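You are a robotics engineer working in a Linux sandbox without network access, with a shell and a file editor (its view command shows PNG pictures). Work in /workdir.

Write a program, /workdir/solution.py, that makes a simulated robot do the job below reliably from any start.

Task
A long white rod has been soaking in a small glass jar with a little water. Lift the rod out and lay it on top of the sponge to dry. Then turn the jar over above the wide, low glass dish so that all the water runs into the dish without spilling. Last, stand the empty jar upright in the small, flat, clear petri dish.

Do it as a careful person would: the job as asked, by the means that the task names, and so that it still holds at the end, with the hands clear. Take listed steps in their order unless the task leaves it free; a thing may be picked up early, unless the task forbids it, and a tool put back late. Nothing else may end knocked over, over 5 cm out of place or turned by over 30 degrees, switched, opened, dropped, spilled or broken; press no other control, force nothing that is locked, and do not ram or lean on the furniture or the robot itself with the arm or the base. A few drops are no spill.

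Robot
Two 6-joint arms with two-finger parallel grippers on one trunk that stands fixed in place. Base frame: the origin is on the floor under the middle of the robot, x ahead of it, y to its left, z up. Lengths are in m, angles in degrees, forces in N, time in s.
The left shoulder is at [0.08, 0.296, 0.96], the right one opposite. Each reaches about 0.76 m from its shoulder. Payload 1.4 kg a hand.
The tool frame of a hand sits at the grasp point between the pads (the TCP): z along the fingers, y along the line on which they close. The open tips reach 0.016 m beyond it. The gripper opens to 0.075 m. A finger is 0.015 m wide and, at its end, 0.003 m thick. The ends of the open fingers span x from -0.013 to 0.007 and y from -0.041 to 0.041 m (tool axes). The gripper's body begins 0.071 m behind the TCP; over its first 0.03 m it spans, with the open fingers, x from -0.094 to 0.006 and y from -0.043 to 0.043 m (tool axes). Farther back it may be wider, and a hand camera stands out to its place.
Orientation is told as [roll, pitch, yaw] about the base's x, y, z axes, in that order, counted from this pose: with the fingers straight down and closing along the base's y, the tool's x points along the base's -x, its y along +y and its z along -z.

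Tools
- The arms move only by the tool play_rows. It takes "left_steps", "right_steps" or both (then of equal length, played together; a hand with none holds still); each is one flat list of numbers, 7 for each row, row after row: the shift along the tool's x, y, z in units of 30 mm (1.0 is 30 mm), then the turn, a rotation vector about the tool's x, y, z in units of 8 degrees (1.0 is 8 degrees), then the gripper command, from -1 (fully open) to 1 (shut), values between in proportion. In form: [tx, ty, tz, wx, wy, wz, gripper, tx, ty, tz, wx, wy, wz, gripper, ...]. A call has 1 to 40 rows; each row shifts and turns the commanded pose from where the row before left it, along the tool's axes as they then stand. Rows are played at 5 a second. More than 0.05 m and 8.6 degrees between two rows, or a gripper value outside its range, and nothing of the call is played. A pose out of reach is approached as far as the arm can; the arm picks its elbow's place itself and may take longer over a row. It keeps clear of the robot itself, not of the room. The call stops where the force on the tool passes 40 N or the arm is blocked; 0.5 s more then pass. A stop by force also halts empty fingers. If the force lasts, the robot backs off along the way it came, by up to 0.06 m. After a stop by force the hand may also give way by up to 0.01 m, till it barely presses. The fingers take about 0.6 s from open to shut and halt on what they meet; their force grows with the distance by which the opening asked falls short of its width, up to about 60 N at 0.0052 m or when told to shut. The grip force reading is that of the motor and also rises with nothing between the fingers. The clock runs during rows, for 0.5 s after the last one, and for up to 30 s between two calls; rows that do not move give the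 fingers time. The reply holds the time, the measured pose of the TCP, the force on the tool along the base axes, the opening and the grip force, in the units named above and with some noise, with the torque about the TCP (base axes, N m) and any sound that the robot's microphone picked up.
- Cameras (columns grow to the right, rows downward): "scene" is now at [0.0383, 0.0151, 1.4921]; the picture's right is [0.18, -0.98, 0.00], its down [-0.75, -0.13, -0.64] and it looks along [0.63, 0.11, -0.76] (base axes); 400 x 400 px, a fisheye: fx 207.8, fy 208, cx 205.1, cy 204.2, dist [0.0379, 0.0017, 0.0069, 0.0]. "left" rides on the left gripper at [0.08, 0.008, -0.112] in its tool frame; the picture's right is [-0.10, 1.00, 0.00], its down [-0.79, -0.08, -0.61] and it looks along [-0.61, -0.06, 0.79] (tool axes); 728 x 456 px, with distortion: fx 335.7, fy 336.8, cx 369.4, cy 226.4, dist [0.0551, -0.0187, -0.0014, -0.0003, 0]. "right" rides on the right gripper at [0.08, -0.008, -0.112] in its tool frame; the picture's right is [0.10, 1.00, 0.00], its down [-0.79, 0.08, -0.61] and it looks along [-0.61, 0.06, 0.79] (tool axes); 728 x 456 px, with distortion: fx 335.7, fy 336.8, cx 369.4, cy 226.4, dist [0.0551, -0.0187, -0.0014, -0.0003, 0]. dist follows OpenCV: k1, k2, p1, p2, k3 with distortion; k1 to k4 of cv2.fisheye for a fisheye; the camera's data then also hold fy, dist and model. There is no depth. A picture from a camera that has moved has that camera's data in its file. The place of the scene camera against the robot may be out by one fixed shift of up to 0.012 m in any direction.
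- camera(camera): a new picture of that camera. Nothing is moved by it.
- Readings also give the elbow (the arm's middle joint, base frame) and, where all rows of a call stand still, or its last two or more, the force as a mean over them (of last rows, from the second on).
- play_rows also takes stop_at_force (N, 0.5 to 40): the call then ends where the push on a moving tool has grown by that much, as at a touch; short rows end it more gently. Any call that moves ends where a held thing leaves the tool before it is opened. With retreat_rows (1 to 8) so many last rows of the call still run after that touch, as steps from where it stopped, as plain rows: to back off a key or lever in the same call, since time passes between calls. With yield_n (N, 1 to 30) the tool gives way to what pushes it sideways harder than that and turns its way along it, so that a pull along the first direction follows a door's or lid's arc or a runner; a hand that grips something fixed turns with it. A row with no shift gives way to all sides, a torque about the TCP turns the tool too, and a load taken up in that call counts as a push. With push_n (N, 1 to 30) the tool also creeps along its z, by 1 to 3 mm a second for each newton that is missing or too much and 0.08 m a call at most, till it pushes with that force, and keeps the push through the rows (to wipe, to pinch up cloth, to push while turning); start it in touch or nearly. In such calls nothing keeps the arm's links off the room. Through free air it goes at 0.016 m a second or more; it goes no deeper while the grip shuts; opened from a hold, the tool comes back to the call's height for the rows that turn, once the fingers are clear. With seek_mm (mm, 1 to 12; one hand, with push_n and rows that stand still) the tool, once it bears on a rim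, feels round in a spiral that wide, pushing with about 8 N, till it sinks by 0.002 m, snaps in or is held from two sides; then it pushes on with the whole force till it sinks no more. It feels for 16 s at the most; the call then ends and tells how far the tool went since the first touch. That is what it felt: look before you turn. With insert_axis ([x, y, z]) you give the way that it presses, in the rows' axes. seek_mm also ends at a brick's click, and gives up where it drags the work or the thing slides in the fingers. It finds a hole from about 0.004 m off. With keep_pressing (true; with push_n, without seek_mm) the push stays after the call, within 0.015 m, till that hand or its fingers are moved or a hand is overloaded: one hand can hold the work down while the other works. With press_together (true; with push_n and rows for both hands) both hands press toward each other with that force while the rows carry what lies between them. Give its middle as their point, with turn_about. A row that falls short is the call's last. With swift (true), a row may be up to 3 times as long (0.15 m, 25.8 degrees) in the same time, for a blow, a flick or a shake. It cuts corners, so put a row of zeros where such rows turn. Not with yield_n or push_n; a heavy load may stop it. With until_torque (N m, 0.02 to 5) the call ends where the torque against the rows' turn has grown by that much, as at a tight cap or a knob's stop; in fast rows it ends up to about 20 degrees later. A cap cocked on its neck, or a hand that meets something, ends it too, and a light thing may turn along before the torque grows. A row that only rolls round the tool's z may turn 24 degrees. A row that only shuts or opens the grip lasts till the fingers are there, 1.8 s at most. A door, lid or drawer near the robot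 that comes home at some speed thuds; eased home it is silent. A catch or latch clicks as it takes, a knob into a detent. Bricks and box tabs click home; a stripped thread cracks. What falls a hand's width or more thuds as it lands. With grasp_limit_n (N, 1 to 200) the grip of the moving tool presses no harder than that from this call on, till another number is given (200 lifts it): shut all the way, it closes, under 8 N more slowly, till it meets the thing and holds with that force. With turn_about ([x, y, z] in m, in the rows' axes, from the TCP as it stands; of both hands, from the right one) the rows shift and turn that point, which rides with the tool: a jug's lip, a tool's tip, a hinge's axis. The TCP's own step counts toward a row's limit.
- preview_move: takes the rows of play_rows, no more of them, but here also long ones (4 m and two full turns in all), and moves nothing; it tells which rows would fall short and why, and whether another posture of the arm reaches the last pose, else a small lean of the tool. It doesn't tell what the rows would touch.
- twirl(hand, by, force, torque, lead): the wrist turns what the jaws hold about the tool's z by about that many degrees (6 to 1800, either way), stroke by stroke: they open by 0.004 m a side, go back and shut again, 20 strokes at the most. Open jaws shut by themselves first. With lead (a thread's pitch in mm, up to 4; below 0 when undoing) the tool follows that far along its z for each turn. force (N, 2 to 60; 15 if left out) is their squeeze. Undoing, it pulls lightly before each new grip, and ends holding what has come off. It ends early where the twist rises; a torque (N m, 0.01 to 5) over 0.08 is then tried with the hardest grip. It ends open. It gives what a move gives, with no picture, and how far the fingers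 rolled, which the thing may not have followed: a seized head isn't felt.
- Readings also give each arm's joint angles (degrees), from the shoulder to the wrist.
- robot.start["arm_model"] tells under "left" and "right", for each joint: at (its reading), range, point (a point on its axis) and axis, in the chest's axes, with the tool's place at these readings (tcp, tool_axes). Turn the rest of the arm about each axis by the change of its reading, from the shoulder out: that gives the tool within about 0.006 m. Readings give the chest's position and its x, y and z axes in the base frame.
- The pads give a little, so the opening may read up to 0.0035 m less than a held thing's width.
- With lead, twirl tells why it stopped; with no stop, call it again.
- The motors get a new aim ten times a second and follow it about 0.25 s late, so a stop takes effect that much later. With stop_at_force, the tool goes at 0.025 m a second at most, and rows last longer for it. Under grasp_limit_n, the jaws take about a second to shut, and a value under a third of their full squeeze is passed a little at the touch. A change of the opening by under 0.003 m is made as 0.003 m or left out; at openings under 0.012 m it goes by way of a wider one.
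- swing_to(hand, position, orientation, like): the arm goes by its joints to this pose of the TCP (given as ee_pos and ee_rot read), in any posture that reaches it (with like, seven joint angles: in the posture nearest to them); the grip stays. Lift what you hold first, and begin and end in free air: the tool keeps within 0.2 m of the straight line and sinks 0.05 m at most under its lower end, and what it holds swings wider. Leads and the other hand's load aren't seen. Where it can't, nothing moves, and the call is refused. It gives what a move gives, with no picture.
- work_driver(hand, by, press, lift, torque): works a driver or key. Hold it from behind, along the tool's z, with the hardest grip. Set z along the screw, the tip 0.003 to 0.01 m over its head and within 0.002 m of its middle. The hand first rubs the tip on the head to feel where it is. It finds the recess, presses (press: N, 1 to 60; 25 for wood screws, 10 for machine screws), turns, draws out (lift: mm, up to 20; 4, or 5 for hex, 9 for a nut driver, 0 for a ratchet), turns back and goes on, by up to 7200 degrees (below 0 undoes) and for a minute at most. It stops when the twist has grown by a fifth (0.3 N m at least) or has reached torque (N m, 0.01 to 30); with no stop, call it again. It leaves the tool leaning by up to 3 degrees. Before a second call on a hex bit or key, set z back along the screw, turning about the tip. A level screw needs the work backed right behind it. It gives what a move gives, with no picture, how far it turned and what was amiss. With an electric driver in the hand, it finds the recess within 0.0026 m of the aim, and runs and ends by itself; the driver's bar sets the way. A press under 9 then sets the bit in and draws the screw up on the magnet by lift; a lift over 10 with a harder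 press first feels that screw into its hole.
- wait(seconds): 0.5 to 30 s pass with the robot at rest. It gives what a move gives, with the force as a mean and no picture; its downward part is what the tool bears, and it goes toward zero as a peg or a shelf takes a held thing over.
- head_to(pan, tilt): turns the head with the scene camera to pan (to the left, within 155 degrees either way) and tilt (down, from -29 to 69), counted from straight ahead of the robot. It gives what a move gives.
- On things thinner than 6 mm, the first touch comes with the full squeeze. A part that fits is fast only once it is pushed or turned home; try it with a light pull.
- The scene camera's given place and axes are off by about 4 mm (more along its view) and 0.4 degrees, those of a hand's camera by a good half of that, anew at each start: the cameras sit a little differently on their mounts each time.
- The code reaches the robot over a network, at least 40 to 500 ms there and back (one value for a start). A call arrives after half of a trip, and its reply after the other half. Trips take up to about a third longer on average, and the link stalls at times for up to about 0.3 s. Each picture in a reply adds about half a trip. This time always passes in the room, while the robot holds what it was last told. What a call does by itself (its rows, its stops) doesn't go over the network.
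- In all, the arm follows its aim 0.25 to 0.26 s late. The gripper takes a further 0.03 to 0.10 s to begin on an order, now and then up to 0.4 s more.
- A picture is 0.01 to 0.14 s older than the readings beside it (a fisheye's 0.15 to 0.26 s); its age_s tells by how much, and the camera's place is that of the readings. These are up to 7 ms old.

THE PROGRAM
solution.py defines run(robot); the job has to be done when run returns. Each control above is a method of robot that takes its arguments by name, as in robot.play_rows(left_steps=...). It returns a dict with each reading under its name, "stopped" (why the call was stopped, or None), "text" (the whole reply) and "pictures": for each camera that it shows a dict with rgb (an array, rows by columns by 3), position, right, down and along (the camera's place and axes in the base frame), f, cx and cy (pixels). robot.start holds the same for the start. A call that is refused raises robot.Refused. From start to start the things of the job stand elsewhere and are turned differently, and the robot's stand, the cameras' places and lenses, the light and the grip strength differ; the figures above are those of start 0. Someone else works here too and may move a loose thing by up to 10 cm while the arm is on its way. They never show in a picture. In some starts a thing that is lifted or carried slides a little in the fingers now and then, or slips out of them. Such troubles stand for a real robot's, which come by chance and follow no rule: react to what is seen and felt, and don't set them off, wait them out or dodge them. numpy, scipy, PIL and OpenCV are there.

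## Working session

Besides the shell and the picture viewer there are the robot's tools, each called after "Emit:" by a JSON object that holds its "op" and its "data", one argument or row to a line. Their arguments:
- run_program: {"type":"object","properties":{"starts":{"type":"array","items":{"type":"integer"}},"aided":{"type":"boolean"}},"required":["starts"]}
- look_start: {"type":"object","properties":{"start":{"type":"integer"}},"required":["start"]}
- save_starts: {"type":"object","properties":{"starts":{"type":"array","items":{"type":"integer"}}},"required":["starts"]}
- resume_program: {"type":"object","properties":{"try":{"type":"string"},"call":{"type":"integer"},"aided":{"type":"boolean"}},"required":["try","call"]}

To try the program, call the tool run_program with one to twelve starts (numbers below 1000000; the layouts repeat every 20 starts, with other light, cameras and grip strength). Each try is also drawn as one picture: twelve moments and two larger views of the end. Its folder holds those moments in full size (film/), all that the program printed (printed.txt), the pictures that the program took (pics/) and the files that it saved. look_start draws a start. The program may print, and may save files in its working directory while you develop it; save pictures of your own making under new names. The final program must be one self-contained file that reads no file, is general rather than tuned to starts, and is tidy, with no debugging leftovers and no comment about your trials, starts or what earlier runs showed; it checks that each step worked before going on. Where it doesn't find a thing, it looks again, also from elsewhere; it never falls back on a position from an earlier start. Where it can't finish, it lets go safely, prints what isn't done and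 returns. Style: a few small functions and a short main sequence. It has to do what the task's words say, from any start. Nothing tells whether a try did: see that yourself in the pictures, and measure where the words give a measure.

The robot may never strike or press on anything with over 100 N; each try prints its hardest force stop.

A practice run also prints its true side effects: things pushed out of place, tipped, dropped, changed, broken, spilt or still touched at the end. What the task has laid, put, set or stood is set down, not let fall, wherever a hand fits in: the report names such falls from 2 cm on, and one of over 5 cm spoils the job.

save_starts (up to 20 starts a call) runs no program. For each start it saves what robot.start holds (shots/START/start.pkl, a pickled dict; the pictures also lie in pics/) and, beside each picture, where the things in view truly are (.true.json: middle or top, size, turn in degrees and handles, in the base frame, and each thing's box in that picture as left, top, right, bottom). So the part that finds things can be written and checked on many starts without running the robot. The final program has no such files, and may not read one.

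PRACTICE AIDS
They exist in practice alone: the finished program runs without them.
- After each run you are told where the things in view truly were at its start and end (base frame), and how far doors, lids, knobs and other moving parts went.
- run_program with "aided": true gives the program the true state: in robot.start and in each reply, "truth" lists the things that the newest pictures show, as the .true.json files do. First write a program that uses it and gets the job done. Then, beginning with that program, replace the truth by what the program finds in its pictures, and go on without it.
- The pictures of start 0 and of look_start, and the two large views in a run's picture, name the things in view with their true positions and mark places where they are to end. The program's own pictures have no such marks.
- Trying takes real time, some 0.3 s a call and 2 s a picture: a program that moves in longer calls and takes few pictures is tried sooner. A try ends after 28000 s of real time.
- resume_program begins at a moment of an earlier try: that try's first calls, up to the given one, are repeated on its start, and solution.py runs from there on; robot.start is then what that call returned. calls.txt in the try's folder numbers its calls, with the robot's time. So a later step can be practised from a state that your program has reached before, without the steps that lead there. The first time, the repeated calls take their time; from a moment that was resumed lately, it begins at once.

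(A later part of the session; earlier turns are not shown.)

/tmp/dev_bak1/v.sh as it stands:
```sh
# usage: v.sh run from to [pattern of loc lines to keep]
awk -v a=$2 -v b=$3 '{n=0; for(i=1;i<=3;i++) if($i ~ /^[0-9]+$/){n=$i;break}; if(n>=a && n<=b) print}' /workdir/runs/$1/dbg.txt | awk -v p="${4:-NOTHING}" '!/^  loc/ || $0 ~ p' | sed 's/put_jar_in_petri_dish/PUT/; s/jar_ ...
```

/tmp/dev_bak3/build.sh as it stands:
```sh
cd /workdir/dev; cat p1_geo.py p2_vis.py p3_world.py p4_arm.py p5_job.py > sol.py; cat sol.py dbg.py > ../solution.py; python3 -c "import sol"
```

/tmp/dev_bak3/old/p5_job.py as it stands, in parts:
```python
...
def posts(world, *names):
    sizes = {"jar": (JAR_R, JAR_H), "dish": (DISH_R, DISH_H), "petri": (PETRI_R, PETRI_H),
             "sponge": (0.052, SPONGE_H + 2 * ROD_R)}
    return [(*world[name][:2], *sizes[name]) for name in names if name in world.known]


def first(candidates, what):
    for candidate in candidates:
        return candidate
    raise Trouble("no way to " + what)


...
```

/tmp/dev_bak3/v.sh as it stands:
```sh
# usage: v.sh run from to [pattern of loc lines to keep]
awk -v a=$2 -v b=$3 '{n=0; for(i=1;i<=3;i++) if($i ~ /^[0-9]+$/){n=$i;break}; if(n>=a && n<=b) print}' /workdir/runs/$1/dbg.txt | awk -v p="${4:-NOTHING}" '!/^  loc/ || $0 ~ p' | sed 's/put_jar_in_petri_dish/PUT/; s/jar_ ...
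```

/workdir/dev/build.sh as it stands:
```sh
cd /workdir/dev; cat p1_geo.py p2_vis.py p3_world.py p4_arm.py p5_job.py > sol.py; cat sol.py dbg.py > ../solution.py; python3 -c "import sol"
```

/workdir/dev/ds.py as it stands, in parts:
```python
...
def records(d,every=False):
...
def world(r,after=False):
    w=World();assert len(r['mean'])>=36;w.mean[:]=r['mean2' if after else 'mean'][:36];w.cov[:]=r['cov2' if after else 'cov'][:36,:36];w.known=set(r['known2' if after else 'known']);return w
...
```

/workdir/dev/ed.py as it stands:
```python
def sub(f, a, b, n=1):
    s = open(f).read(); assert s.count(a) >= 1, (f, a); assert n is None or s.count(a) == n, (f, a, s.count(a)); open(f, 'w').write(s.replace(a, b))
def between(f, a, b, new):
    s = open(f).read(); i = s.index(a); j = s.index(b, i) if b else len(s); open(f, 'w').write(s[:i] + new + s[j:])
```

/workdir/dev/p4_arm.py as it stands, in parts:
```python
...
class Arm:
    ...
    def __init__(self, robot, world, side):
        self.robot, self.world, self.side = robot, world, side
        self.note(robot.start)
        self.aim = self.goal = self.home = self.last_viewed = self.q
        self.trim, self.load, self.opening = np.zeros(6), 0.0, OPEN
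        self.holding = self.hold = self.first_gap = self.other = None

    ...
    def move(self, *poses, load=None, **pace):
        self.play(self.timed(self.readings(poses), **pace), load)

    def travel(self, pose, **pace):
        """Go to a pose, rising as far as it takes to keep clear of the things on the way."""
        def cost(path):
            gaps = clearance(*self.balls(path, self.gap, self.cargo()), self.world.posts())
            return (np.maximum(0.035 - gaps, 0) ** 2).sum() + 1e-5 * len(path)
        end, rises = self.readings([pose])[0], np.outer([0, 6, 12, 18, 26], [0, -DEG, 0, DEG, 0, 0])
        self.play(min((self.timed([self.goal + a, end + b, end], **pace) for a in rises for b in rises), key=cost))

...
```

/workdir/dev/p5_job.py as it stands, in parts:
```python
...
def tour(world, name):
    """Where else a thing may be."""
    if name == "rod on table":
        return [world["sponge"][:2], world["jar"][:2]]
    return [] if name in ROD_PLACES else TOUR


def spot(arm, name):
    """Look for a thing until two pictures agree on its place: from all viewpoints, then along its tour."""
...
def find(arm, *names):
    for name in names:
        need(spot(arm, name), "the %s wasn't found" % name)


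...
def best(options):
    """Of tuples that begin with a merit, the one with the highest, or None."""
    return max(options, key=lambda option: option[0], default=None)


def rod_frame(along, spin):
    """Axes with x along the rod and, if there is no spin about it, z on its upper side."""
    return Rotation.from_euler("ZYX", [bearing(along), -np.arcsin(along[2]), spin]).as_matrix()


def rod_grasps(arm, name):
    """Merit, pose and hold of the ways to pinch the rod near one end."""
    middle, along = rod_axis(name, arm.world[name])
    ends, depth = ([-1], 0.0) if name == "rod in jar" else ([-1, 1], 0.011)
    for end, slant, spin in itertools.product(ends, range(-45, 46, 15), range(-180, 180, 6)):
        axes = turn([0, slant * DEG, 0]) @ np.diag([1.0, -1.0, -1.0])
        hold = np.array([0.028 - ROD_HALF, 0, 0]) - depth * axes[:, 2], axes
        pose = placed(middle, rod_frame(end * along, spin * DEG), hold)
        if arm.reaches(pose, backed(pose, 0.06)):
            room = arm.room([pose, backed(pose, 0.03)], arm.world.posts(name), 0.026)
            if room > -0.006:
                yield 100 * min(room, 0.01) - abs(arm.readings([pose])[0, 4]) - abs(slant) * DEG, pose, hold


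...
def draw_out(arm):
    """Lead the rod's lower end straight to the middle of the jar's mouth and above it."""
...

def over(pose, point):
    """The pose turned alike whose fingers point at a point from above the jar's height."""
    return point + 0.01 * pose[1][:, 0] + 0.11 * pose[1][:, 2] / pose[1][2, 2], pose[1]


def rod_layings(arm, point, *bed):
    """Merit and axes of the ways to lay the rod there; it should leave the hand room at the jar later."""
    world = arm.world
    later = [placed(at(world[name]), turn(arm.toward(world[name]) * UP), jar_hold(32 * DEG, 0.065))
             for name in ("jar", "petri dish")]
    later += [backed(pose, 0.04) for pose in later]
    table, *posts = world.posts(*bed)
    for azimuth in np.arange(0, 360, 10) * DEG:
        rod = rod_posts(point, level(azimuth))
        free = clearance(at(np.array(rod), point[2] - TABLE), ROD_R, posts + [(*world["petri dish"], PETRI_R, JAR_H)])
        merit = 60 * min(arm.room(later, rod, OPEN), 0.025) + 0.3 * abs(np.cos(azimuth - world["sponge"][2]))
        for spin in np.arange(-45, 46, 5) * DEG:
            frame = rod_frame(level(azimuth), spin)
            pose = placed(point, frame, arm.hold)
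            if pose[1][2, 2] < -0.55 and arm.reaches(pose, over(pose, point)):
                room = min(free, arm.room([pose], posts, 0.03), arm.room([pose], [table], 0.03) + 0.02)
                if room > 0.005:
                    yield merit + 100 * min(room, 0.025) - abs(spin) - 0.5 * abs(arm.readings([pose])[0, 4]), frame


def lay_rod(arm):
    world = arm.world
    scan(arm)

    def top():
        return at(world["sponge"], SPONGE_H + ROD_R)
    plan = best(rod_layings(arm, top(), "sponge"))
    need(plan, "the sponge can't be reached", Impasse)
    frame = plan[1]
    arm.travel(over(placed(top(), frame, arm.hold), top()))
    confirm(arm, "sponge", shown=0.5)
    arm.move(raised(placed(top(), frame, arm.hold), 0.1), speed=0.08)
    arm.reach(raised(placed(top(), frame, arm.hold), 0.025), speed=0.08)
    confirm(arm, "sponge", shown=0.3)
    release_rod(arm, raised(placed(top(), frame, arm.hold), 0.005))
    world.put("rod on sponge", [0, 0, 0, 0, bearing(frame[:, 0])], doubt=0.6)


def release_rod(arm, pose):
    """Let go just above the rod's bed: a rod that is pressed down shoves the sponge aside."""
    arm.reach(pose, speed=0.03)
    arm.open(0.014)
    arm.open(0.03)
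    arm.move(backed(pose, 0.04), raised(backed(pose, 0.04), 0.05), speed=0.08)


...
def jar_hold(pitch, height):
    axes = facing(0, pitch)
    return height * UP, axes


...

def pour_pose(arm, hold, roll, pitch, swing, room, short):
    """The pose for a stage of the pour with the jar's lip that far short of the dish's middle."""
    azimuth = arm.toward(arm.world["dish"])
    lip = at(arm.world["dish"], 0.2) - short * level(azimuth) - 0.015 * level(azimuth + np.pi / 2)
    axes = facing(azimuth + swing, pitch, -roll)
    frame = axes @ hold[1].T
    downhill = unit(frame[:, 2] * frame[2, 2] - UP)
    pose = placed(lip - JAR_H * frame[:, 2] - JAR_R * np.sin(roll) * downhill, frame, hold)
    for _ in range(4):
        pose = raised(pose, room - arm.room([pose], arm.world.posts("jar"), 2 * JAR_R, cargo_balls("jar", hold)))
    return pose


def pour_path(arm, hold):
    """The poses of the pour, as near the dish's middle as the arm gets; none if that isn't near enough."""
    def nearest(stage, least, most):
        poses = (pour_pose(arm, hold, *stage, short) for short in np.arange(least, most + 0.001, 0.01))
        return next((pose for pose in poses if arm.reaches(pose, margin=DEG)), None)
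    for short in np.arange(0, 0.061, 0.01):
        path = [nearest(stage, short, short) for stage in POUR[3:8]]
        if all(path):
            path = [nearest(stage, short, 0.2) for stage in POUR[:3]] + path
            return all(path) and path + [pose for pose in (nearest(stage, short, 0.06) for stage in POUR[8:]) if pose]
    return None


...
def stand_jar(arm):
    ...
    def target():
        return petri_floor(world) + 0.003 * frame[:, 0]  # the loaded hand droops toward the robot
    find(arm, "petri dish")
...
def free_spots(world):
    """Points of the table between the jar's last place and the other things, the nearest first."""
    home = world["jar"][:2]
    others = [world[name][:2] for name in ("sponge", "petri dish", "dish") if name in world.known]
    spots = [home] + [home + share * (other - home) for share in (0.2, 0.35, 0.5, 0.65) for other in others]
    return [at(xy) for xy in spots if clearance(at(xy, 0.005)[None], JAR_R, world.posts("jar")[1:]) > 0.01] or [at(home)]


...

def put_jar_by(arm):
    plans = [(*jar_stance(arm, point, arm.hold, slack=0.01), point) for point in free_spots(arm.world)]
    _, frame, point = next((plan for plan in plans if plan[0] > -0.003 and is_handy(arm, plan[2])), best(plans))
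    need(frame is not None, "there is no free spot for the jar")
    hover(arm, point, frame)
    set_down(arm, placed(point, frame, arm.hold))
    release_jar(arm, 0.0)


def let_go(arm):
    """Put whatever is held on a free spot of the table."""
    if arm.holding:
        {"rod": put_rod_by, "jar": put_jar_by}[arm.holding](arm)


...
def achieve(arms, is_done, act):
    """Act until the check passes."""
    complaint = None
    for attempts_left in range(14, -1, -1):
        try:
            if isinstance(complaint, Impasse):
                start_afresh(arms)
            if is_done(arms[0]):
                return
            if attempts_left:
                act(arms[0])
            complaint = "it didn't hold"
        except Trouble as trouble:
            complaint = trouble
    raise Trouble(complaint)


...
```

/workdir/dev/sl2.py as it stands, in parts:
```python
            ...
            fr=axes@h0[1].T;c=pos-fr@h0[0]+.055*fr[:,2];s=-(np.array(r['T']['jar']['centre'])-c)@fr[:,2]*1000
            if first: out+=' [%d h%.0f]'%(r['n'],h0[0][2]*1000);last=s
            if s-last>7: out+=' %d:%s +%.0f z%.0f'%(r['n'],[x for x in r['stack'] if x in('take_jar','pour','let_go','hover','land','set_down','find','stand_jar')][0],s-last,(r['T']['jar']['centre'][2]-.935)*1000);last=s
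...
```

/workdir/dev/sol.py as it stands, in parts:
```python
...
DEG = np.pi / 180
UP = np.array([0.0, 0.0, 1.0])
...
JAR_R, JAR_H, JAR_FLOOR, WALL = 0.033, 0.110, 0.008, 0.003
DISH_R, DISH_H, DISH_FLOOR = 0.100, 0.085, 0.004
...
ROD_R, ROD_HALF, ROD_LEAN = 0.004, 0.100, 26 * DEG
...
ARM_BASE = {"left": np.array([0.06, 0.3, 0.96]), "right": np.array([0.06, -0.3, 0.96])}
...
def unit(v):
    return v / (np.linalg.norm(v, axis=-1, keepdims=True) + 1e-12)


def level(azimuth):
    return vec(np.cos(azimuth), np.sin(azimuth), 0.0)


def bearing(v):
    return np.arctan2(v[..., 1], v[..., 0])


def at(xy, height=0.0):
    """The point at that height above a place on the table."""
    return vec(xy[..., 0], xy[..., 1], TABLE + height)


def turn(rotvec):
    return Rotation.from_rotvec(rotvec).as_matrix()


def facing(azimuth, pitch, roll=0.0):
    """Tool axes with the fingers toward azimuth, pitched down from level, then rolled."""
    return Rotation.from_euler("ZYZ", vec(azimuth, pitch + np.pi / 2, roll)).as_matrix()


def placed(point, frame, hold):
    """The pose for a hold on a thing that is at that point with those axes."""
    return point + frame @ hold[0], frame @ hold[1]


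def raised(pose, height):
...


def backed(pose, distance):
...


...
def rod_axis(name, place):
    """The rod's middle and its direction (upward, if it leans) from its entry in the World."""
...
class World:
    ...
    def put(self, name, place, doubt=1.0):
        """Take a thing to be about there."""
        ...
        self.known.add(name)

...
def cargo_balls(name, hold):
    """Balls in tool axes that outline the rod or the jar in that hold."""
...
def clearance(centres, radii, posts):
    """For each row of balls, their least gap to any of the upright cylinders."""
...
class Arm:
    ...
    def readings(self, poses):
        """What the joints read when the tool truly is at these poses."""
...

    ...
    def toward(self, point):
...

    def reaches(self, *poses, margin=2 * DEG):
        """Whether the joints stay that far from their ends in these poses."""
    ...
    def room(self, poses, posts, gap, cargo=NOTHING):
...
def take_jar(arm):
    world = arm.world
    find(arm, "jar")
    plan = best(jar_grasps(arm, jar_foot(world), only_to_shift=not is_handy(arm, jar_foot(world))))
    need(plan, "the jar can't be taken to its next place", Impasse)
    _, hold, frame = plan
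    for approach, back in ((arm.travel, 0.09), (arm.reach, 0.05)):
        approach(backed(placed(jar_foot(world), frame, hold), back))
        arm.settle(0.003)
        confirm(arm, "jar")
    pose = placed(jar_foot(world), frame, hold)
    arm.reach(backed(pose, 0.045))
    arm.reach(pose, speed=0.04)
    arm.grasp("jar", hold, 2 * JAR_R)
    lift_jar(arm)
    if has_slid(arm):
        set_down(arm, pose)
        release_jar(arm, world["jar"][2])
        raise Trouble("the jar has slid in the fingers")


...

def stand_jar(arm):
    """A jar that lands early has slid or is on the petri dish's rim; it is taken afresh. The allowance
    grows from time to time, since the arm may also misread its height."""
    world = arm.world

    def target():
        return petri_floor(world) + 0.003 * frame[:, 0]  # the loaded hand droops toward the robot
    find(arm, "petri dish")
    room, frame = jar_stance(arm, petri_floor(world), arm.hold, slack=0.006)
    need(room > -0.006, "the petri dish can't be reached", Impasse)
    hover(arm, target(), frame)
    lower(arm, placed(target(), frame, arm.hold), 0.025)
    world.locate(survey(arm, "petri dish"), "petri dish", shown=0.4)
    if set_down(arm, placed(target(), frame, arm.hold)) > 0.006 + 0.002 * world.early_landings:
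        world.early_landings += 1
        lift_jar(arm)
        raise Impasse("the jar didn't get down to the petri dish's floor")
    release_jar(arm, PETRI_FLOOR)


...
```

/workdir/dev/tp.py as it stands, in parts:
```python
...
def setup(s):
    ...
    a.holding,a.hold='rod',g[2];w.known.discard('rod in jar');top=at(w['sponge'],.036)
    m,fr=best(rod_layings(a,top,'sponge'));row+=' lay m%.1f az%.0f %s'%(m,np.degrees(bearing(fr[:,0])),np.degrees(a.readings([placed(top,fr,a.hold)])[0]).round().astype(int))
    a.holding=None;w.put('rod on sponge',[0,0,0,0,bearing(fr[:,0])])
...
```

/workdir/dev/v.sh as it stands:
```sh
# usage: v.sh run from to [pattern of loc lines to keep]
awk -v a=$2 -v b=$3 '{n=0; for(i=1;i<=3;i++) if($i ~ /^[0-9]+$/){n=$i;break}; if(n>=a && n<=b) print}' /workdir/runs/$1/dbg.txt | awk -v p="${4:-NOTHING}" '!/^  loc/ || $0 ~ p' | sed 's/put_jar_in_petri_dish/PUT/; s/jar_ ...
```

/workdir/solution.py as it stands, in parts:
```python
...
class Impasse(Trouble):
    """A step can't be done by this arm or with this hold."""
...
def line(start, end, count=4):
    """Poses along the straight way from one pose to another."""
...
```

```bash
cd /workdir/dev; python3 - <<'E'
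from ed import *
f='p5_job.py'
sub(f,'''            if attempts_left:
                act(arms[0])
            complaint = "it didn't hold"''','''            if attempts_left:
                act(arms[0])
                complaint = "it didn't hold"''')
sub(f,'range(14, -1, -1)','range(12, -1, -1)')
between(f,'def pour_pose','def pour_path','''def pour_pose(arm, hold, roll, pitch, swing, room, short):
    """The pose for a stage of the pour with the jar's lip that far short of the dish's middle.
    It allows for a jar that has slid unnoticed from a low hold."""
    azimuth, slid = arm.toward(arm.world["dish"]), raised(hold, max(0.07 - hold[0][2], 0))
    lip = at(arm.world["dish"], 0.2) - short * level(azimuth) - 0.015 * level(azimuth + np.pi / 2)
    axes = facing(azimuth + swing, pitch, -roll)
    frame = axes @ hold[1].T
    downhill = unit(frame[:, 2] * frame[2, 2] - UP)
    pose = placed(lip - JAR_H * frame[:, 2] - JAR_R * np.sin(roll) * downhill, frame, slid)
    cargo = np.vstack([cargo_balls("jar", hold), cargo_balls("jar", slid)])
    for _ in range(4):
        pose = raised(pose, room - arm.room([pose], arm.world.posts("jar"), 2 * JAR_R, cargo))
    return pose


''')
E
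sh build.sh; cat > pl.py <<'E'
"""lip positions in the pour (outward, left of the dish's middle, height over its rim) and room for a jar slid to its rim"""
from tp import *
for s in map(int,sys.argv[1:]):
    w,a,l=setup(s);w.known.discard('rod in jar');w.known.discard('jar')
    if s==3:a=l
    for h in (.045,.065):
        hold=jar_hold(35*DEG,h);path=pour_path(a,hold);fr0=turn(a.toward(w['dish'])*UP);row='%d h%.0f'%(s,h*1e3)
        if not path: print(row,None);continue
        for p in path[2:]:
            fr=p[1]@hold[1].T;lip=p[0]-fr@hold[0]+JAR_H*fr[:,2]+JAR_R*unit(fr[:,2]*fr[2,2]-UP)
            row+=' %s'%((lip-at(w['dish'],DISH_H))@fr0*1e3).round().astype(int).tolist()
        print(row.replace(', ',','),'room slid',[round(1e3*clearance(p[0]+cargo_balls('jar',jar_hold(35*DEG,.105))[:,:3]@p[1].T,0,w.posts())) for p in path[:5]])
E
python3 pl.py 0 3 5 17
```

```text
0 h45 [-12,5,138] [-13,5,82] [-14,5,57] [-15,5,48] [-15,4,57] [-14,4,70] [-15,-3,80] [-10,-8,100] room slid [5, 8, 22, 43, 46]
0 h65 [-4,-7,124] [-3,-11,74] [-3,-11,53] [-3,-11,48] [-3,-11,60] [-2,-12,77] [-2,-14,90] [2,-16,114] room slid [5, 8, 22, 43, 46]
3 h45 [-12,5,138] [-13,5,82] [-14,5,57] [-15,5,48] [-15,4,57] [-14,4,70] [-15,-3,80] room slid [5, 8, 22, 43, 46]
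3 h65 [-4,-7,124] [-3,-11,74] [-3,-11,53] [-3,-11,48] [-3,-11,60] [-2,-12,77] [-2,-14,90] room slid [5, 8, 22, 43, 46]
5 h45 [-72,5,138] [-43,5,83] [-44,5,57] [-45,5,48] [-45,4,57] [-44,4,70] [-45,-3,80] [-40,-8,92] room slid [5, 8, 21, 33, 44]
5 h65 [-64,-7,124] [-33,-11,75] [-33,-11,53] [-33,-11,48] [-33,-11,60] [-32,-12,77] [-32,-14,90] [-28,-16,107] room slid [5, 8, 21, 33, 44]
17 h45 [-92,5,138] [-53,5,83] [-54,5,57] [-55,5,48] [-55,4,57] [-54,4,70] [-55,-3,79] [-50,-8,92] room slid [5, 8, 21, 31, 41]
17 h65 [-84,-7,124] [-43,-11,75] [-43,-11,53] [-43,-11,48] [-43,-11,60] [-42,-12,77] [-42,-14,90] [-38,-16,107] room slid [5, 8, 21, 31, 41]
```

Emit:
{"op": "run_program", "data": {
  "starts": [14,3,2,7,13,26,11,16],
  "aided": true
}}

```text
start 14: the program ran to its end; ended at 317 s after 107 calls; force stops 0; side effects: none; picture: runs/051_start14/film.png
truly, at the start (base frame, m): white stirring rod middle [0.651, -0.029, 0.98], turned -45.0 degrees; sponge middle [0.501, 0.026, 0.896]; rod jar middle [0.636, -0.014, 0.935], turned -45.0 degrees; crystallising dish middle [0.593, 0.185, 0.922], turned 134.0 degrees; petri dish middle [0.555, -0.17, 0.887], turned 35.0 degrees; lab wipes box middle [0.545, 0.468, 1.051], turned -56.0 degrees; masking tape roll middle [0.771, -0.255, 0.904], turned -45.0 degrees
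truly, at the end (base frame, m): white stirring rod middle [0.498, 0.028, 0.916], turned -150.0 degrees; sponge middle [0.494, 0.027, 0.896]; rod jar middle [0.555, -0.173, 0.939], turned -57.0 degrees; crystallising dish middle [0.593, 0.185, 0.922], turned 134.0 degrees; petri dish middle [0.553, -0.171, 0.887], turned 35.0 degrees; lab wipes box middle [0.545, 0.468, 1.051], turned -56.0 degrees
truly, parts that move: grey spray bottle trigger turns from 0 (shut) to 20 (open) degrees: -0 at the start, -0 to -0 on the way, -0 at the end

start 3: the program ran to its end; ended at 447 s after 156 calls; force stops 0; side effects: none; picture: runs/051_start3/film.png
truly, at the start (base frame, m): white stirring rod middle [0.686, 0.007, 0.98], turned -45.0 degrees; sponge middle [0.584, -0.048, 0.896]; rod jar middle [0.672, 0.021, 0.935], turned -45.0 degrees; crystallising dish middle [0.658, 0.223, 0.922], turned 50.0 degrees; petri dish middle [0.627, -0.176, 0.887], turned 38.0 degrees; lab wipes box middle [0.581, 0.504, 1.051], turned -56.0 degrees; masking tape roll middle [0.806, -0.22, 0.904], turned -45.0 degrees
truly, at the end (base frame, m): white stirring rod middle [0.592, -0.055, 0.916], turned 48.0 degrees; sponge middle [0.584, -0.048, 0.896]; rod jar middle [0.63, -0.176, 0.939], turned -56.0 degrees; crystallising dish middle [0.658, 0.223, 0.922], turned 50.0 degrees; petri dish middle [0.627, -0.176, 0.887], turned 38.0 degrees; lab wipes box middle [0.581, 0.504, 1.051], turned -56.0 degrees
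trouble at 55 the jar can't be taken to its next place
trouble at 105 the jar can't be taken to its next place

start 2: the program ran to its end; ended at 407 s after 140 calls; force stops 0; side effects: none; picture: runs/051_start2/film.png
truly, at the start (base frame, m): white stirring rod middle [0.651, -0.029, 0.98], turned -45.0 degrees; sponge middle [0.583, -0.146, 0.896]; rod jar middle [0.636, -0.014, 0.935], turned -45.0 degrees; crystallising dish middle [0.583, 0.156, 0.922], turned -42.0 degrees; petri dish middle [0.728, -0.108, 0.887], turned 132.0 degrees; lab wipes box middle [0.545, 0.468, 1.051], turned -56.0 degrees; masking tape roll middle [0.771, -0.255, 0.904], turned -45.0 degrees
truly, at the end (base frame, m): white stirring rod middle [0.588, -0.149, 0.916], turned 32.0 degrees; sponge middle [0.583, -0.148, 0.896]; rod jar middle [0.733, -0.11, 0.939], turned -48.0 degrees; crystallising dish middle [0.583, 0.156, 0.922], turned -42.0 degrees; petri dish middle [0.734, -0.106, 0.887], turned 132.0 degrees; lab wipes box middle [0.545, 0.468, 1.051], turned -56.0 degrees

start 7: the program ran to its end; ended at 308 s after 104 calls; force stops 0; side effects: none; picture: runs/051_start7/film.png
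truly, at the start (base frame, m): white stirring rod middle [0.651, -0.029, 0.98], turned -45.0 degrees; sponge middle [0.532, -0.124, 0.896]; rod jar middle [0.636, -0.014, 0.935], turned -45.0 degrees; crystallising dish middle [0.562, 0.18, 0.922], turned -45.0 degrees; petri dish middle [0.674, -0.172, 0.887], turned 118.0 degrees; lab wipes box middle [0.545, 0.468, 1.051], turned -56.0 degrees; masking tape roll middle [0.771, -0.255, 0.904], turned -45.0 degrees
truly, at the end (base frame, m): white stirring rod middle [0.529, -0.117, 0.916], turned -169.0 degrees; sponge middle [0.532, -0.124, 0.896]; rod jar middle [0.682, -0.172, 0.939], turned -60.0 degrees; crystallising dish middle [0.562, 0.18, 0.922], turned -45.0 degrees; petri dish middle [0.676, -0.172, 0.887], turned 118.0 degrees; lab wipes box middle [0.545, 0.468, 1.051], turned -56.0 degrees

start 13: the program ran to its end; ended at 274 s after 101 calls; force stops 0; side effects: none; picture: runs/051_start13/film.png
truly, at the start (base frame, m): white stirring rod middle [0.616, -0.064, 0.98], turned -45.0 degrees; sponge middle [0.474, -0.082, 0.896]; rod jar middle [0.601, -0.049, 0.935], turned -45.0 degrees; crystallising dish middle [0.5, 0.161, 0.922], turned 141.0 degrees; petri dish middle [0.605, -0.195, 0.887], turned 139.0 degrees; lab wipes box middle [0.51, 0.433, 1.051], turned -56.0 degrees; masking tape roll middle [0.736, -0.29, 0.904], turned -45.0 degrees
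truly, at the end (base frame, m): white stirring rod middle [0.473, -0.082, 0.916], turned 50.0 degrees; sponge middle [0.474, -0.082, 0.896]; rod jar middle [0.604, -0.198, 0.939], turned -83.0 degrees; crystallising dish middle [0.5, 0.161, 0.922], turned 141.0 degrees; petri dish middle [0.606, -0.195, 0.887], turned 139.0 degrees; lab wipes box middle [0.51, 0.433, 1.051], turned -56.0 degrees
truly, parts that move: grey spray bottle trigger turns from 0 (shut) to 20 (open) degrees: -0 at the start, -0 to -0 on the way, -0 at the end

start 26: the program ran to its end; ended at 598 s after 227 calls; force stops 0; side effects: none; picture: runs/051_start26/film.png
truly, at the start (base frame, m): white stirring rod middle [0.651, -0.099, 0.98], turned -45.0 degrees; sponge middle [0.503, -0.075, 0.896]; rod jar middle [0.636, -0.085, 0.935], turned -45.0 degrees; crystallising dish middle [0.562, 0.109, 0.922], turned -45.0 degrees; petri dish middle [0.549, -0.258, 0.887], turned 30.0 degrees; lab wipes box middle [0.545, 0.398, 1.051], turned -56.0 degrees; masking tape roll middle [0.771, -0.326, 0.904], turned -45.0 degrees; grey spray bottle middle [0.607, 0.573, 1.035], turned -55.0 degrees
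truly, at the end (base frame, m): white stirring rod middle [0.507, -0.078, 0.916], turned 51.0 degrees; sponge middle [0.504, -0.075, 0.896]; rod jar middle [0.551, -0.256, 0.939], turned -67.0 degrees; crystallising dish middle [0.562, 0.109, 0.922], turned -45.0 degrees; petri dish middle [0.552, -0.258, 0.887], turned 30.0 degrees; lab wipes box middle [0.545, 0.398, 1.051], turned -56.0 degrees; grey spray bottle middle [0.607, 0.573, 1.035], turned -55.0 degrees
truly, parts that move: grey spray bottle trigger turns from 0 (shut) to 20 (open) degrees: -0 at the start, -0 to -0 on the way, -0 at the end
trouble at 72 the jar has slid in the fingers
trouble at 93 the jar has slid in the fingers
trouble at 156 the jar didn't get down to the petri dish's floor

start 11: the program ran to its end; ended at 597 s after 232 calls; force stops 0; side effects: none; picture: runs/051_start11/film.png
truly, at the start (base frame, m): white stirring rod middle [0.651, -0.029, 0.98], turned -45.0 degrees; sponge middle [0.483, -0.002, 0.896]; rod jar middle [0.636, -0.014, 0.935], turned -45.0 degrees; crystallising dish middle [0.592, 0.175, 0.922], turned -39.0 degrees; petri dish middle [0.589, -0.235, 0.887], turned 117.0 degrees; lab wipes box middle [0.545, 0.468, 1.051], turned -56.0 degrees; masking tape roll middle [0.771, -0.255, 0.904], turned -45.0 degrees
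truly, at the end (base frame, m): white stirring rod middle [0.489, -0.008, 0.916], turned 59.0 degrees; sponge middle [0.483, -0.002, 0.896]; rod jar middle [0.592, -0.239, 0.939], turned -65.0 degrees; crystallising dish middle [0.592, 0.175, 0.922], turned -39.0 degrees; petri dish middle [0.593, -0.235, 0.887], turned 117.0 degrees; lab wipes box middle [0.545, 0.468, 1.051], turned -56.0 degrees
trouble at 93 the jar didn't get down to the petri dish's floor
trouble at 154 the jar didn't get down to the petri dish's floor

start 16: the program ran to its end; ended at 267 s after 103 calls; force stops 0; side effects: none; picture: runs/051_start16/film.png
truly, at the start (base frame, m): white stirring rod middle [0.651, -0.099, 0.98], turned -45.0 degrees; sponge middle [0.52, -0.113, 0.896]; rod jar middle [0.636, -0.085, 0.935], turned -45.0 degrees; crystallising dish middle [0.586, 0.086, 0.922], turned 141.0 degrees; petri dish middle [0.552, -0.296, 0.887], turned -39.0 degrees; lab wipes box middle [0.545, 0.398, 1.051], turned -56.0 degrees; masking tape roll middle [0.771, -0.326, 0.904], turned -45.0 degrees; grey spray bottle middle [0.607, 0.573, 1.035], turned -55.0 degrees
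truly, at the end (base frame, m): white stirring rod middle [0.523, -0.123, 0.916], turned 30.0 degrees; sponge middle [0.52, -0.114, 0.896]; rod jar middle [0.553, -0.298, 0.939], turned -66.0 degrees; crystallising dish middle [0.586, 0.086, 0.922], turned 141.0 degrees; petri dish middle [0.552, -0.296, 0.887], turned -39.0 degrees; lab wipes box middle [0.545, 0.398, 1.051], turned -56.0 degrees; grey spray bottle middle [0.607, 0.573, 1.035], turned -55.0 degrees
```

```bash
cd /workdir/dev; cat > ld.py <<'E'
"""true jar - petri (outward, left, height) through each landing; * marks a probe"""
import sys
from ds import *
for d in sys.argv[1:]:
    row='';was=False
    for r in records(d,True):
        now='stand_jar' in r['stack'] and ('set_down' in r['stack'] or 'release_jar' in r['stack'])
        if now:
            side=[s for s in('left','right') if r['holds'][s][1] is not None and r['gap'][s]<.07] or ['right']
            c=np.array(r['T']['jar']['centre']);p=np.array(r['T']['petri dish']['centre']);p[2]=.939
            e=((c-p)@turn(bearing(c-ARM_BASE[side[0]])*UP)*1e3).round().astype(int)
            if e[2]<22 and not ('release_jar' in r['stack'] and 'move' in r['stack']): row+=' %s%d,%d,%d'%('*' if 'bear' in r['stack'] else 'R' if 'release_jar' in r['stack'] else '',*e)+('t%d'%r['T']['jar']['tilt'] if r['T']['jar']['tilt']>2 else '')
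        elif was: row+=' |'
        was=now
    print(d[8:].replace('_start','.'),row)
E
python3 ld.py ../runs/051*; grep -h "stands" ../runs/051*/dbg.txt | awk '{printf "%s ",$3}'; echo; grep -n "sponge \[" ../runs/051_start14/dbg.txt | head; sh v.sh 051_start14 36 50 zzz
```

```text
051.11  3,-1,0 2,-1,1 1,-1,0 *1,-1,0 *1,0,0 | 0,1,11 0,1,4 -1,0,1 -2,0,1t3 -4,-1,1 *-5,0,0 *-4,-1,0 | 0,-3,15 0,-3,8 0,-3,1 -1,-3,1 -1,-3,0 *0,-3,0 *-1,-3,0 R-1,-4,0 |
051.13  1,-2,20 0,-3,12 2,-2,5 1,-2,4 *-3,-3,0 *-2,-2,0 R-3,-3,0 |
051.14  3,-3,17 4,-3,10 3,-3,3 2,-3,1 *2,-3,1 *2,-3,1 R1,-2,0 |
051.16  -1,-2,18 0,-2,9 -1,-2,1 -1,-2,1 *-1,-2,1 *0,-2,1 R1,-2,0 |
051.2  2,-4,13 1,-3,1 2,-4,0 1,-4,0 -2,-4,0 *-2,-4,0 *-2,-4,0 R-2,-4,0 |
051.26  3,0,1 1,0,1 -1,0,1 *-1,0,0 *-1,0,0 | -1,2,20 0,2,13 0,2,7 -1,2,0 -1,2,0 *-1,2,0 *-1,2,0 R-1,2,0 |
051.3  2,0,21 2,0,12 2,0,7 3,-1,0 3,-1,0 *3,-1,0 *3,-1,0 R3,-1,0 |
051.7  7,-1,17 6,-1,6 6,-1,0 6,-1,0 6,-1,1 *7,-1,0 *6,-1,0 R6,-1,0 |
20.0 21.4 12.4 15.2 9.3 -2.7 -1.5 0.7 2.7 3.6 54.1 18.1 22.1 26.7 0.7 1.2 0.7 1.9 
82:    ~ 41 sponge [0.496, 0.027, 0.896] tilt None
84:    ~ 42 sponge [0.494, 0.027, 0.896] tilt None
 ~ 37 ring rod [0.487, 0.026, 1.012] tilt 91
 ~ 38 ring rod [0.496, 0.028, 0.928] tilt 89
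 ~ 39 ring rod [0.497, 0.029, 0.938] tilt 89
 settle 38 1 left [ 0.4 -0. 1.4] q [23. 43. 56. 57. 5. 83.]
== 41 109.3 dry_rod>lay_rod>release_rod
 ~ 41 ring rod [0.5, 0.03, 0.915] tilt 89
 ~ 41 sponge [0.496, 0.027, 0.896] tilt None
 ~ 42 ring rod [0.498, 0.028, 0.917] tilt 89
 ~ 42 sponge [0.494, 0.027, 0.896] tilt None
 settle 41 1 left [-0.3 -1. 1.6] q [24. 43. 61. 52. 4. 83.]
== 46 123.1 rod_is_drying>find_rod>spot><genexpr>
== 50 130.6 empty_jar>take_jar>find>spot><genexpr>
```

```bash
cd /workdir/dev; sed -i 's/0.003 \* frame\[:, 0\]/0.002 * frame[:, 0]/' p5_job.py; sh build.sh; cat >> ../solution.py <<'E'
_lay = lay_rod; _N = []
def lay_rod(arm):
    if not _N:
        _N.append(1); raise Impasse("injected")
    _lay(arm)
E
```

```text
(no output)
```

Emit:
{"op": "run_program", "data": {
  "starts": [0,9,5],
  "aided": true
}}

```text
start 0: the program ran to its end; ended at 265 s after 101 calls; force stops 0; side effects: none; picture: runs/052_start0/film.png
truly, at the start (base frame, m): white stirring rod middle [0.616, -0.064, 0.98], turned -45.0 degrees; sponge middle [0.492, -0.116, 0.896]; rod jar middle [0.601, -0.049, 0.935], turned -45.0 degrees; crystallising dish middle [0.506, 0.144, 0.922], turned 50.0 degrees; petri dish middle [0.618, -0.192, 0.887], turned 109.0 degrees; lab wipes box middle [0.51, 0.433, 1.051], turned -56.0 degrees; masking tape roll middle [0.736, -0.29, 0.904], turned -45.0 degrees
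truly, at the end (base frame, m): white stirring rod middle [0.488, -0.111, 0.916], turned -168.0 degrees; sponge middle [0.492, -0.116, 0.896]; rod jar middle [0.619, -0.195, 0.939], turned -50.0 degrees; crystallising dish middle [0.506, 0.144, 0.922], turned 50.0 degrees; petri dish middle [0.617, -0.192, 0.887], turned 109.0 degrees; lab wipes box middle [0.51, 0.433, 1.051], turned -56.0 degrees
trouble at 32 injected
trouble at 32 there is no free spot for the rod

start 9: the program ran to its end; ended at 292 s after 91 calls; force stops 0; side effects: none; picture: runs/052_start9/film.png
truly, at the start (base frame, m): white stirring rod middle [0.651, -0.029, 0.98], turned -45.0 degrees; sponge middle [0.499, -0.022, 0.896]; rod jar middle [0.636, -0.014, 0.935], turned -45.0 degrees; crystallising dish middle [0.562, 0.18, 0.922], turned -45.0 degrees; petri dish middle [0.552, -0.19, 0.887], turned 123.0 degrees; lab wipes box middle [0.545, 0.468, 1.051], turned -56.0 degrees; masking tape roll middle [0.771, -0.255, 0.904], turned -45.0 degrees
truly, at the end (base frame, m): white stirring rod middle [0.619, -0.062, 0.884], turned 34.0 degrees; sponge middle [0.499, -0.022, 0.896]; rod jar middle [0.636, -0.014, 0.935], turned -45.0 degrees; crystallising dish middle [0.562, 0.18, 0.922], turned -45.0 degrees; petri dish middle [0.552, -0.19, 0.887], turned 123.0 degrees; lab wipes box middle [0.545, 0.468, 1.051], turned -56.0 degrees
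trouble at 34 injected
trouble at 46 the rod can't be reached
trouble at 50 the rod can't be reached
trouble at 54 the rod can't be reached
trouble at 58 the rod can't be reached
trouble at 62 the rod can't be reached
trouble at 66 the rod can't be reached
trouble at 70 the rod can't be reached
trouble at 74 the rod can't be reached
trouble at 78 the rod can't be reached
trouble at 82 the rod can't be reached
trouble at 86 the rod can't be reached
trouble at 90 the rod can't be reached
Not done: lay the rod on the sponge; empty the jar into the wide dish; stand the jar in the petri dish; see that the rod still lies on the sponge (the rod can't be reached).

start 5: the program ran to its end; ended at 659 s after 265 calls; force stops 0; side effects: none; picture: runs/052_start5/film.png
truly, at the start (base frame, m): white stirring rod middle [0.651, -0.029, 0.98], turned -45.0 degrees; sponge middle [0.515, -0.084, 0.896]; rod jar middle [0.636, -0.014, 0.935], turned -45.0 degrees; crystallising dish middle [0.602, 0.195, 0.922], turned -37.0 degrees; petri dish middle [0.632, -0.16, 0.887], turned -132.0 degrees; lab wipes box middle [0.545, 0.468, 1.051], turned -56.0 degrees; masking tape roll middle [0.771, -0.255, 0.904], turned -45.0 degrees
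truly, at the end (base frame, m): white stirring rod middle [0.513, -0.076, 0.916], turned -168.0 degrees; sponge middle [0.515, -0.084, 0.896]; rod jar middle [0.674, -0.218, 0.939], turned -63.0 degrees; crystallising dish middle [0.602, 0.195, 0.922], turned -37.0 degrees; petri dish middle [0.67, -0.22, 0.887], turned -131.0 degrees; lab wipes box middle [0.545, 0.468, 1.051], turned -56.0 degrees
trouble at 35 injected
trouble at 35 there is no free spot for the rod
trouble at 73 the jar has slid in the fingers
trouble at 125 the jar didn't get down to the petri dish's floor
trouble at 182 the jar didn't get down to the petri dish's floor
```

```bash
cd /workdir/dev; python3 - <<'E'
from ed import *
f='p5_job.py'
between(f,'def rod_grasps','def take_rod','''def rod_grasps(arm, name):
    """Merit, pose and hold of the ways to pinch the rod: near its top in the jar, else from above."""
    middle, along = rod_axis(name, arm.world[name])
    if name == "rod in jar":
        ways = itertools.product([-1], [0.028 - ROD_HALF], [0.0], range(-45, 46, 15), range(-180, 180, 6))
    else:
        ways = itertools.product([-1, 1], [-0.07, -0.035, 0, 0.035, 0.07], [0.011], range(-45, 46, 15), range(-30, 31, 10))
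    for end, offset, shy, slant, spin in ways:
        axes = turn([0, slant * DEG, 0]) @ np.diag([1.0, -1.0, -1.0])
        hold = np.array([offset, 0, 0]) - shy * axes[:, 2], axes
        pose = placed(middle, rod_frame(end * along, spin * DEG), hold)
        if arm.reaches(pose, backed(pose, 0.06)):
            room = arm.room([pose, backed(pose, 0.03)], arm.world.posts(name)[1:], 0.026)
            if room > -0.006 and arm.room([pose], arm.world.posts()[:1], 0.026) > -0.004:
                yield 100 * min(room, 0.01) - abs(arm.readings([pose])[0, 4]) - abs(slant) * DEG, pose, hold


''')
between(f,'def free_spots','def put_rod_by','''def free_spots(world):
    """Free points of the table between the things, those nearest to the jar's last place first."""
    home = world["jar"][:2]
    places = [home] + [world[name][:2] for name in ("sponge", "petri dish", "dish") if name in world.known]
    spots = [a + share * (b - a) for a, b in itertools.combinations(places, 2) for share in (0.2, 0.35, 0.5, 0.65)]
    spots = [at(xy) for xy in sorted([home] + spots, key=lambda xy: np.linalg.norm(xy - home))]
    return [spot for spot in spots if clearance(spot[None] + 0.005 * UP, JAR_R, world.posts("jar")[1:]) > 0.01] or spots[:1]


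''')
E
sh build.sh; cat > tp4.py <<'E'
"""putting the rod by, taking it from the table, laying it on the sponge"""
from tp import *
for s in map(int,sys.argv[1:]):
    t=time.time();w,a,l=setup(s)
    g=best(rod_grasps(a,'rod in jar'));a.holding,a.hold='rod',g[2];w.known.discard('rod in jar')
    points=[p+.02*UP for p in free_spots(w)]
    plan=best((m,f,p) for p in points for m,f in rod_layings(a,p));row='%d spots %d'%(s,len(points))
    if not plan: print(row,'NO SPOT');continue
    _,f,p=plan;w.put('rod on table',[*p[:2],bearing(f[:,0])]);a.holding=None;row+=' at %s az %.0f'%(p[:2],np.degrees(bearing(f[:,0])))
    for arm in (a,l):
        g=best(rod_grasps(arm,'rod on table'))
        if not g: row+=' | none';continue
        arm.holding,arm.hold='rod',g[2];w.known.discard('rod on table');p=best(rod_layings(arm,at(w['sponge'],.036),'sponge'));w.known.add('rod on table')
        row+=' | m%.1f off %.0f lay %s'%(g[0],g[2][0][0]*1e3,p and round(p[0],1))
    print(row,'%.0fs'%(time.time()-t),flush=True)
E
(python3 tp4.py 0 1 2 3 4 5 6 7 8 9 > /tmp/a.txt &) ; python3 tp4.py 10 11 12 13 14 15 16 17 18 19 > /tmp/b.txt; sleep 12; cat /tmp/a.txt /tmp/b.txt
```

```text
0 spots 7 NO SPOT
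1 spots 8 at [ 0.583 -0.083] az 90 | m0.2 off 73 lay 3.8 | none 4s
2 spots 7 at [ 0.583 -0.04 ] az -40 | m0.0 off 76 lay 2.3 | m0.4 off 76 lay 3.7 4s
3 spots 3 NO SPOT
4 spots 6 at [ 0.607 -0.071] az 110 | none | none 3s
5 spots 8 at [0.545 0.014] az -60 | none | m0.7 off 73 lay 3.1 4s
6 spots 6 at [ 0.606 -0.146] az 110 | none | none 3s
7 spots 10 at [ 0.542 -0.018] az -40 | m0.0 off 5 lay 4.2 | m0.7 off 73 lay 3.5 5s
8 spots 1 NO SPOT
9 spots 6 at [ 0.607 -0.076] az 110 | none | none 3s
10 spots 5 NO SPOT
11 spots 11 at [ 0.613 -0.124] az -50 | m0.0 off 40 lay 4.2 | none 5s
12 spots 6 at [ 0.62  -0.092] az 120 | none | none 3s
13 spots 7 NO SPOT
14 spots 8 at [ 0.608 -0.069] az 110 | none | none 4s
15 spots 8 at [ 0.577 -0.025] az 130 | none | m0.0 off 76 lay 2.6 4s
16 spots 5 at [ 0.607 -0.159] az 110 | none | none 2s
17 spots 3 NO SPOT
18 spots 6 NO SPOT
19 spots 6 at [ 0.578 -0.098] az 120 | none | none 3s
```

```bash
cd /workdir/dev; python3 - <<'E'
from ed import *
f='p5_job.py'
between(f,'def free_spots','def put_jar_by','''def free_spots(world):
    """Points of the table between the jar's last place and the other things, the nearest first."""
    home = world["jar"][:2]
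    others = [world[name][:2] for name in ("sponge", "petri dish", "dish") if name in world.known]
    spots = [home] + [home + share * (other - home) for share in (0.2, 0.35, 0.5, 0.65) for other in others]
    return [at(xy) for xy in spots if clearance(at(xy, 0.005)[None], JAR_R, world.posts("jar")[1:]) > 0.01] or [at(home)]


''')
between(f,'''    if name == "rod in jar":
        draw_out(arm)''','def over(','''    way = way_out_of_jar(arm) if name == "rod in jar" else [raised(pose, 0.05)]
    arm.way_back = name, arm.world[name], way[::-1] + [raised(pose, 0.004)]
    arm.move(*way, speed=0.08)


def way_out_of_jar(arm):
    """Poses that lead the rod's lower end straight to the middle of the jar's mouth and above it."""
    (pos, axes), goal = arm.pose(arm.q), at(arm.world["jar"], JAR_H + 0.04)
    tip = ([ROD_HALF, 0, 0] - arm.hold[0]) @ arm.hold[1]
    ends = [facing(bearing(axes[:, 2]), pitch * DEG) for pitch in range(-45, 46, 5)]
    end = min((end for end in ends if arm.reaches((goal - end @ tip, end))), key=lambda end: end[2] @ tip, default=axes)
    return [(p - a @ tip, a) for p, a in line((pos + axes @ tip, axes), (goal, end))]


def put_rod_back(arm):
    """Return the rod by the way it came; the jar may have moved since."""
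    name, place, way = arm.way_back
    if name == "rod in jar":
        find(arm, "jar")
    way = [(pos + at(arm.world[name]) - at(place), axes) for pos, axes in way]
    arm.travel(way[0])
    arm.move(*way, speed=0.05)
    release_rod(arm, way[-1])
    arm.world.known.add(name)


''')
sub(f,'"rod": put_rod_by,','"rod": put_rod_back,')
sub(f,'"""Put whatever is held on a free spot of the table."""','"""Set down whatever is held."""')
sub(f,'def rod_layings(arm, point, *bed):','def rod_layings(arm, point):')
sub(f,'table, *posts = world.posts(*bed)','table, *posts = world.posts("sponge")')
sub(f,'rod_layings(arm, top(), "sponge")','rod_layings(arm, top())')
sub(f,'''            room = arm.room([pose, backed(pose, 0.03)], arm.world.posts(name)[1:], 0.026)
            if room > -0.006 and arm.room([pose], arm.world.posts()[:1], 0.026) > -0.004:''','''            room = arm.room([pose, backed(pose, 0.03)], arm.world.posts(name), 0.026)
            if room > -0.006:''')
sub('p4_arm.py','self.holding = self.hold = self.first_gap = self.other = None','self.holding = self.hold = self.first_gap = self.way_back = self.other = None')
E
sed -i "s/,top,'sponge')/,top)/" tp.py tp3.py
sh build.sh; cat >> ../solution.py <<'E'
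_lay = lay_rod; _N = []
def lay_rod(arm):
    _N.append(1)
    if len(_N) == 1: raise Impasse("injected")
    if len(_N) == 2:
        w = arm.world; keep = w["sponge"].copy()
        p = at(0.55 * w["jar"][:2] + 0.45 * w["petri dish"] - [0.02, 0], 0.02)
        opts = [o for o in rod_layings(arm, p) if abs(np.cos(bearing(o[1][:, 0]) - arm.toward(p))) > 0.8]
        if opts:
            fr = best(opts)[1]
            arm.travel(raised(placed(p, fr, arm.hold), 0.1)); release_rod(arm, placed(p, fr, arm.hold))
            w.put("rod on sponge", [0, 0, 0, 0, 0], doubt=0.6); print('rod put on the table'); return
    _lay(arm)
E
```

```text
(no output)
```

Emit:
{"op": "run_program", "data": {
  "starts": [1,11,12],
  "aided": true
}}

```text
start 1: the program ran to its end; ended at 357 s after 133 calls; force stops 0; side effects: none; picture: runs/053_start1/film.png
truly, at the start (base frame, m): white stirring rod middle [0.651, -0.029, 0.98], turned -45.0 degrees; sponge middle [0.513, 0.01, 0.896]; rod jar middle [0.636, -0.014, 0.935], turned -45.0 degrees; crystallising dish middle [0.59, 0.185, 0.922], turned -127.0 degrees; petri dish middle [0.652, -0.175, 0.887], turned -57.0 degrees; lab wipes box middle [0.545, 0.468, 1.051], turned -56.0 degrees; masking tape roll middle [0.771, -0.255, 0.904], turned -45.0 degrees
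truly, at the end (base frame, m): white stirring rod middle [0.514, 0.012, 0.916], turned -149.0 degrees; sponge middle [0.513, 0.01, 0.896]; rod jar middle [0.656, -0.178, 0.939], turned -60.0 degrees; crystallising dish middle [0.59, 0.185, 0.922], turned -127.0 degrees; petri dish middle [0.652, -0.175, 0.887], turned -57.0 degrees; lab wipes box middle [0.545, 0.468, 1.051], turned -56.0 degrees
trouble at 35 injected

start 11: the program ran to its end; ended at 547 s after 220 calls; force stops 0; side effects: none; picture: runs/053_start11/film.png
truly, at the start (base frame, m): white stirring rod middle [0.651, -0.029, 0.98], turned -45.0 degrees; sponge middle [0.483, -0.002, 0.896]; rod jar middle [0.636, -0.014, 0.935], turned -45.0 degrees; crystallising dish middle [0.592, 0.175, 0.922], turned -39.0 degrees; petri dish middle [0.589, -0.235, 0.887], turned 117.0 degrees; lab wipes box middle [0.545, 0.468, 1.051], turned -56.0 degrees; masking tape roll middle [0.771, -0.255, 0.904], turned -45.0 degrees
truly, at the end (base frame, m): white stirring rod middle [0.488, -0.008, 0.916], turned 50.0 degrees; sponge middle [0.483, -0.002, 0.896]; rod jar middle [0.589, -0.237, 0.939], turned -77.0 degrees; crystallising dish middle [0.592, 0.175, 0.922], turned -39.0 degrees; petri dish middle [0.589, -0.236, 0.887], turned 117.0 degrees; lab wipes box middle [0.545, 0.468, 1.051], turned -56.0 degrees
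trouble at 35 injected
trouble at 130 the jar didn't get down to the petri dish's floor
trouble at 163 the jar has moved

start 12: the program ran to its end; ended at 335 s after 133 calls; force stops 0; side effects: none; picture: runs/053_start12/film.png
truly, at the start (base frame, m): white stirring rod middle [0.651, -0.029, 0.98], turned -45.0 degrees; sponge middle [0.515, -0.071, 0.896]; rod jar middle [0.636, -0.014, 0.935], turned -45.0 degrees; crystallising dish middle [0.562, 0.18, 0.922], turned -45.0 degrees; petri dish middle [0.591, -0.236, 0.887], turned 128.0 degrees; lab wipes box middle [0.545, 0.468, 1.051], turned -56.0 degrees; masking tape roll middle [0.771, -0.255, 0.904], turned -45.0 degrees
truly, at the end (base frame, m): white stirring rod middle [0.519, -0.068, 0.916], turned -170.0 degrees; sponge middle [0.516, -0.072, 0.896]; rod jar middle [0.586, -0.242, 0.939], turned -66.0 degrees; crystallising dish middle [0.562, 0.18, 0.922], turned -45.0 degrees; petri dish middle [0.59, -0.237, 0.887], turned 128.0 degrees; lab wipes box middle [0.545, 0.468, 1.051], turned -56.0 degrees
truly, parts that move: grey spray bottle trigger turns from 0 (shut) to 20 (open) degrees: -0 at the start, -0 to -0 on the way, -0 at the end
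trouble at 34 injected
```

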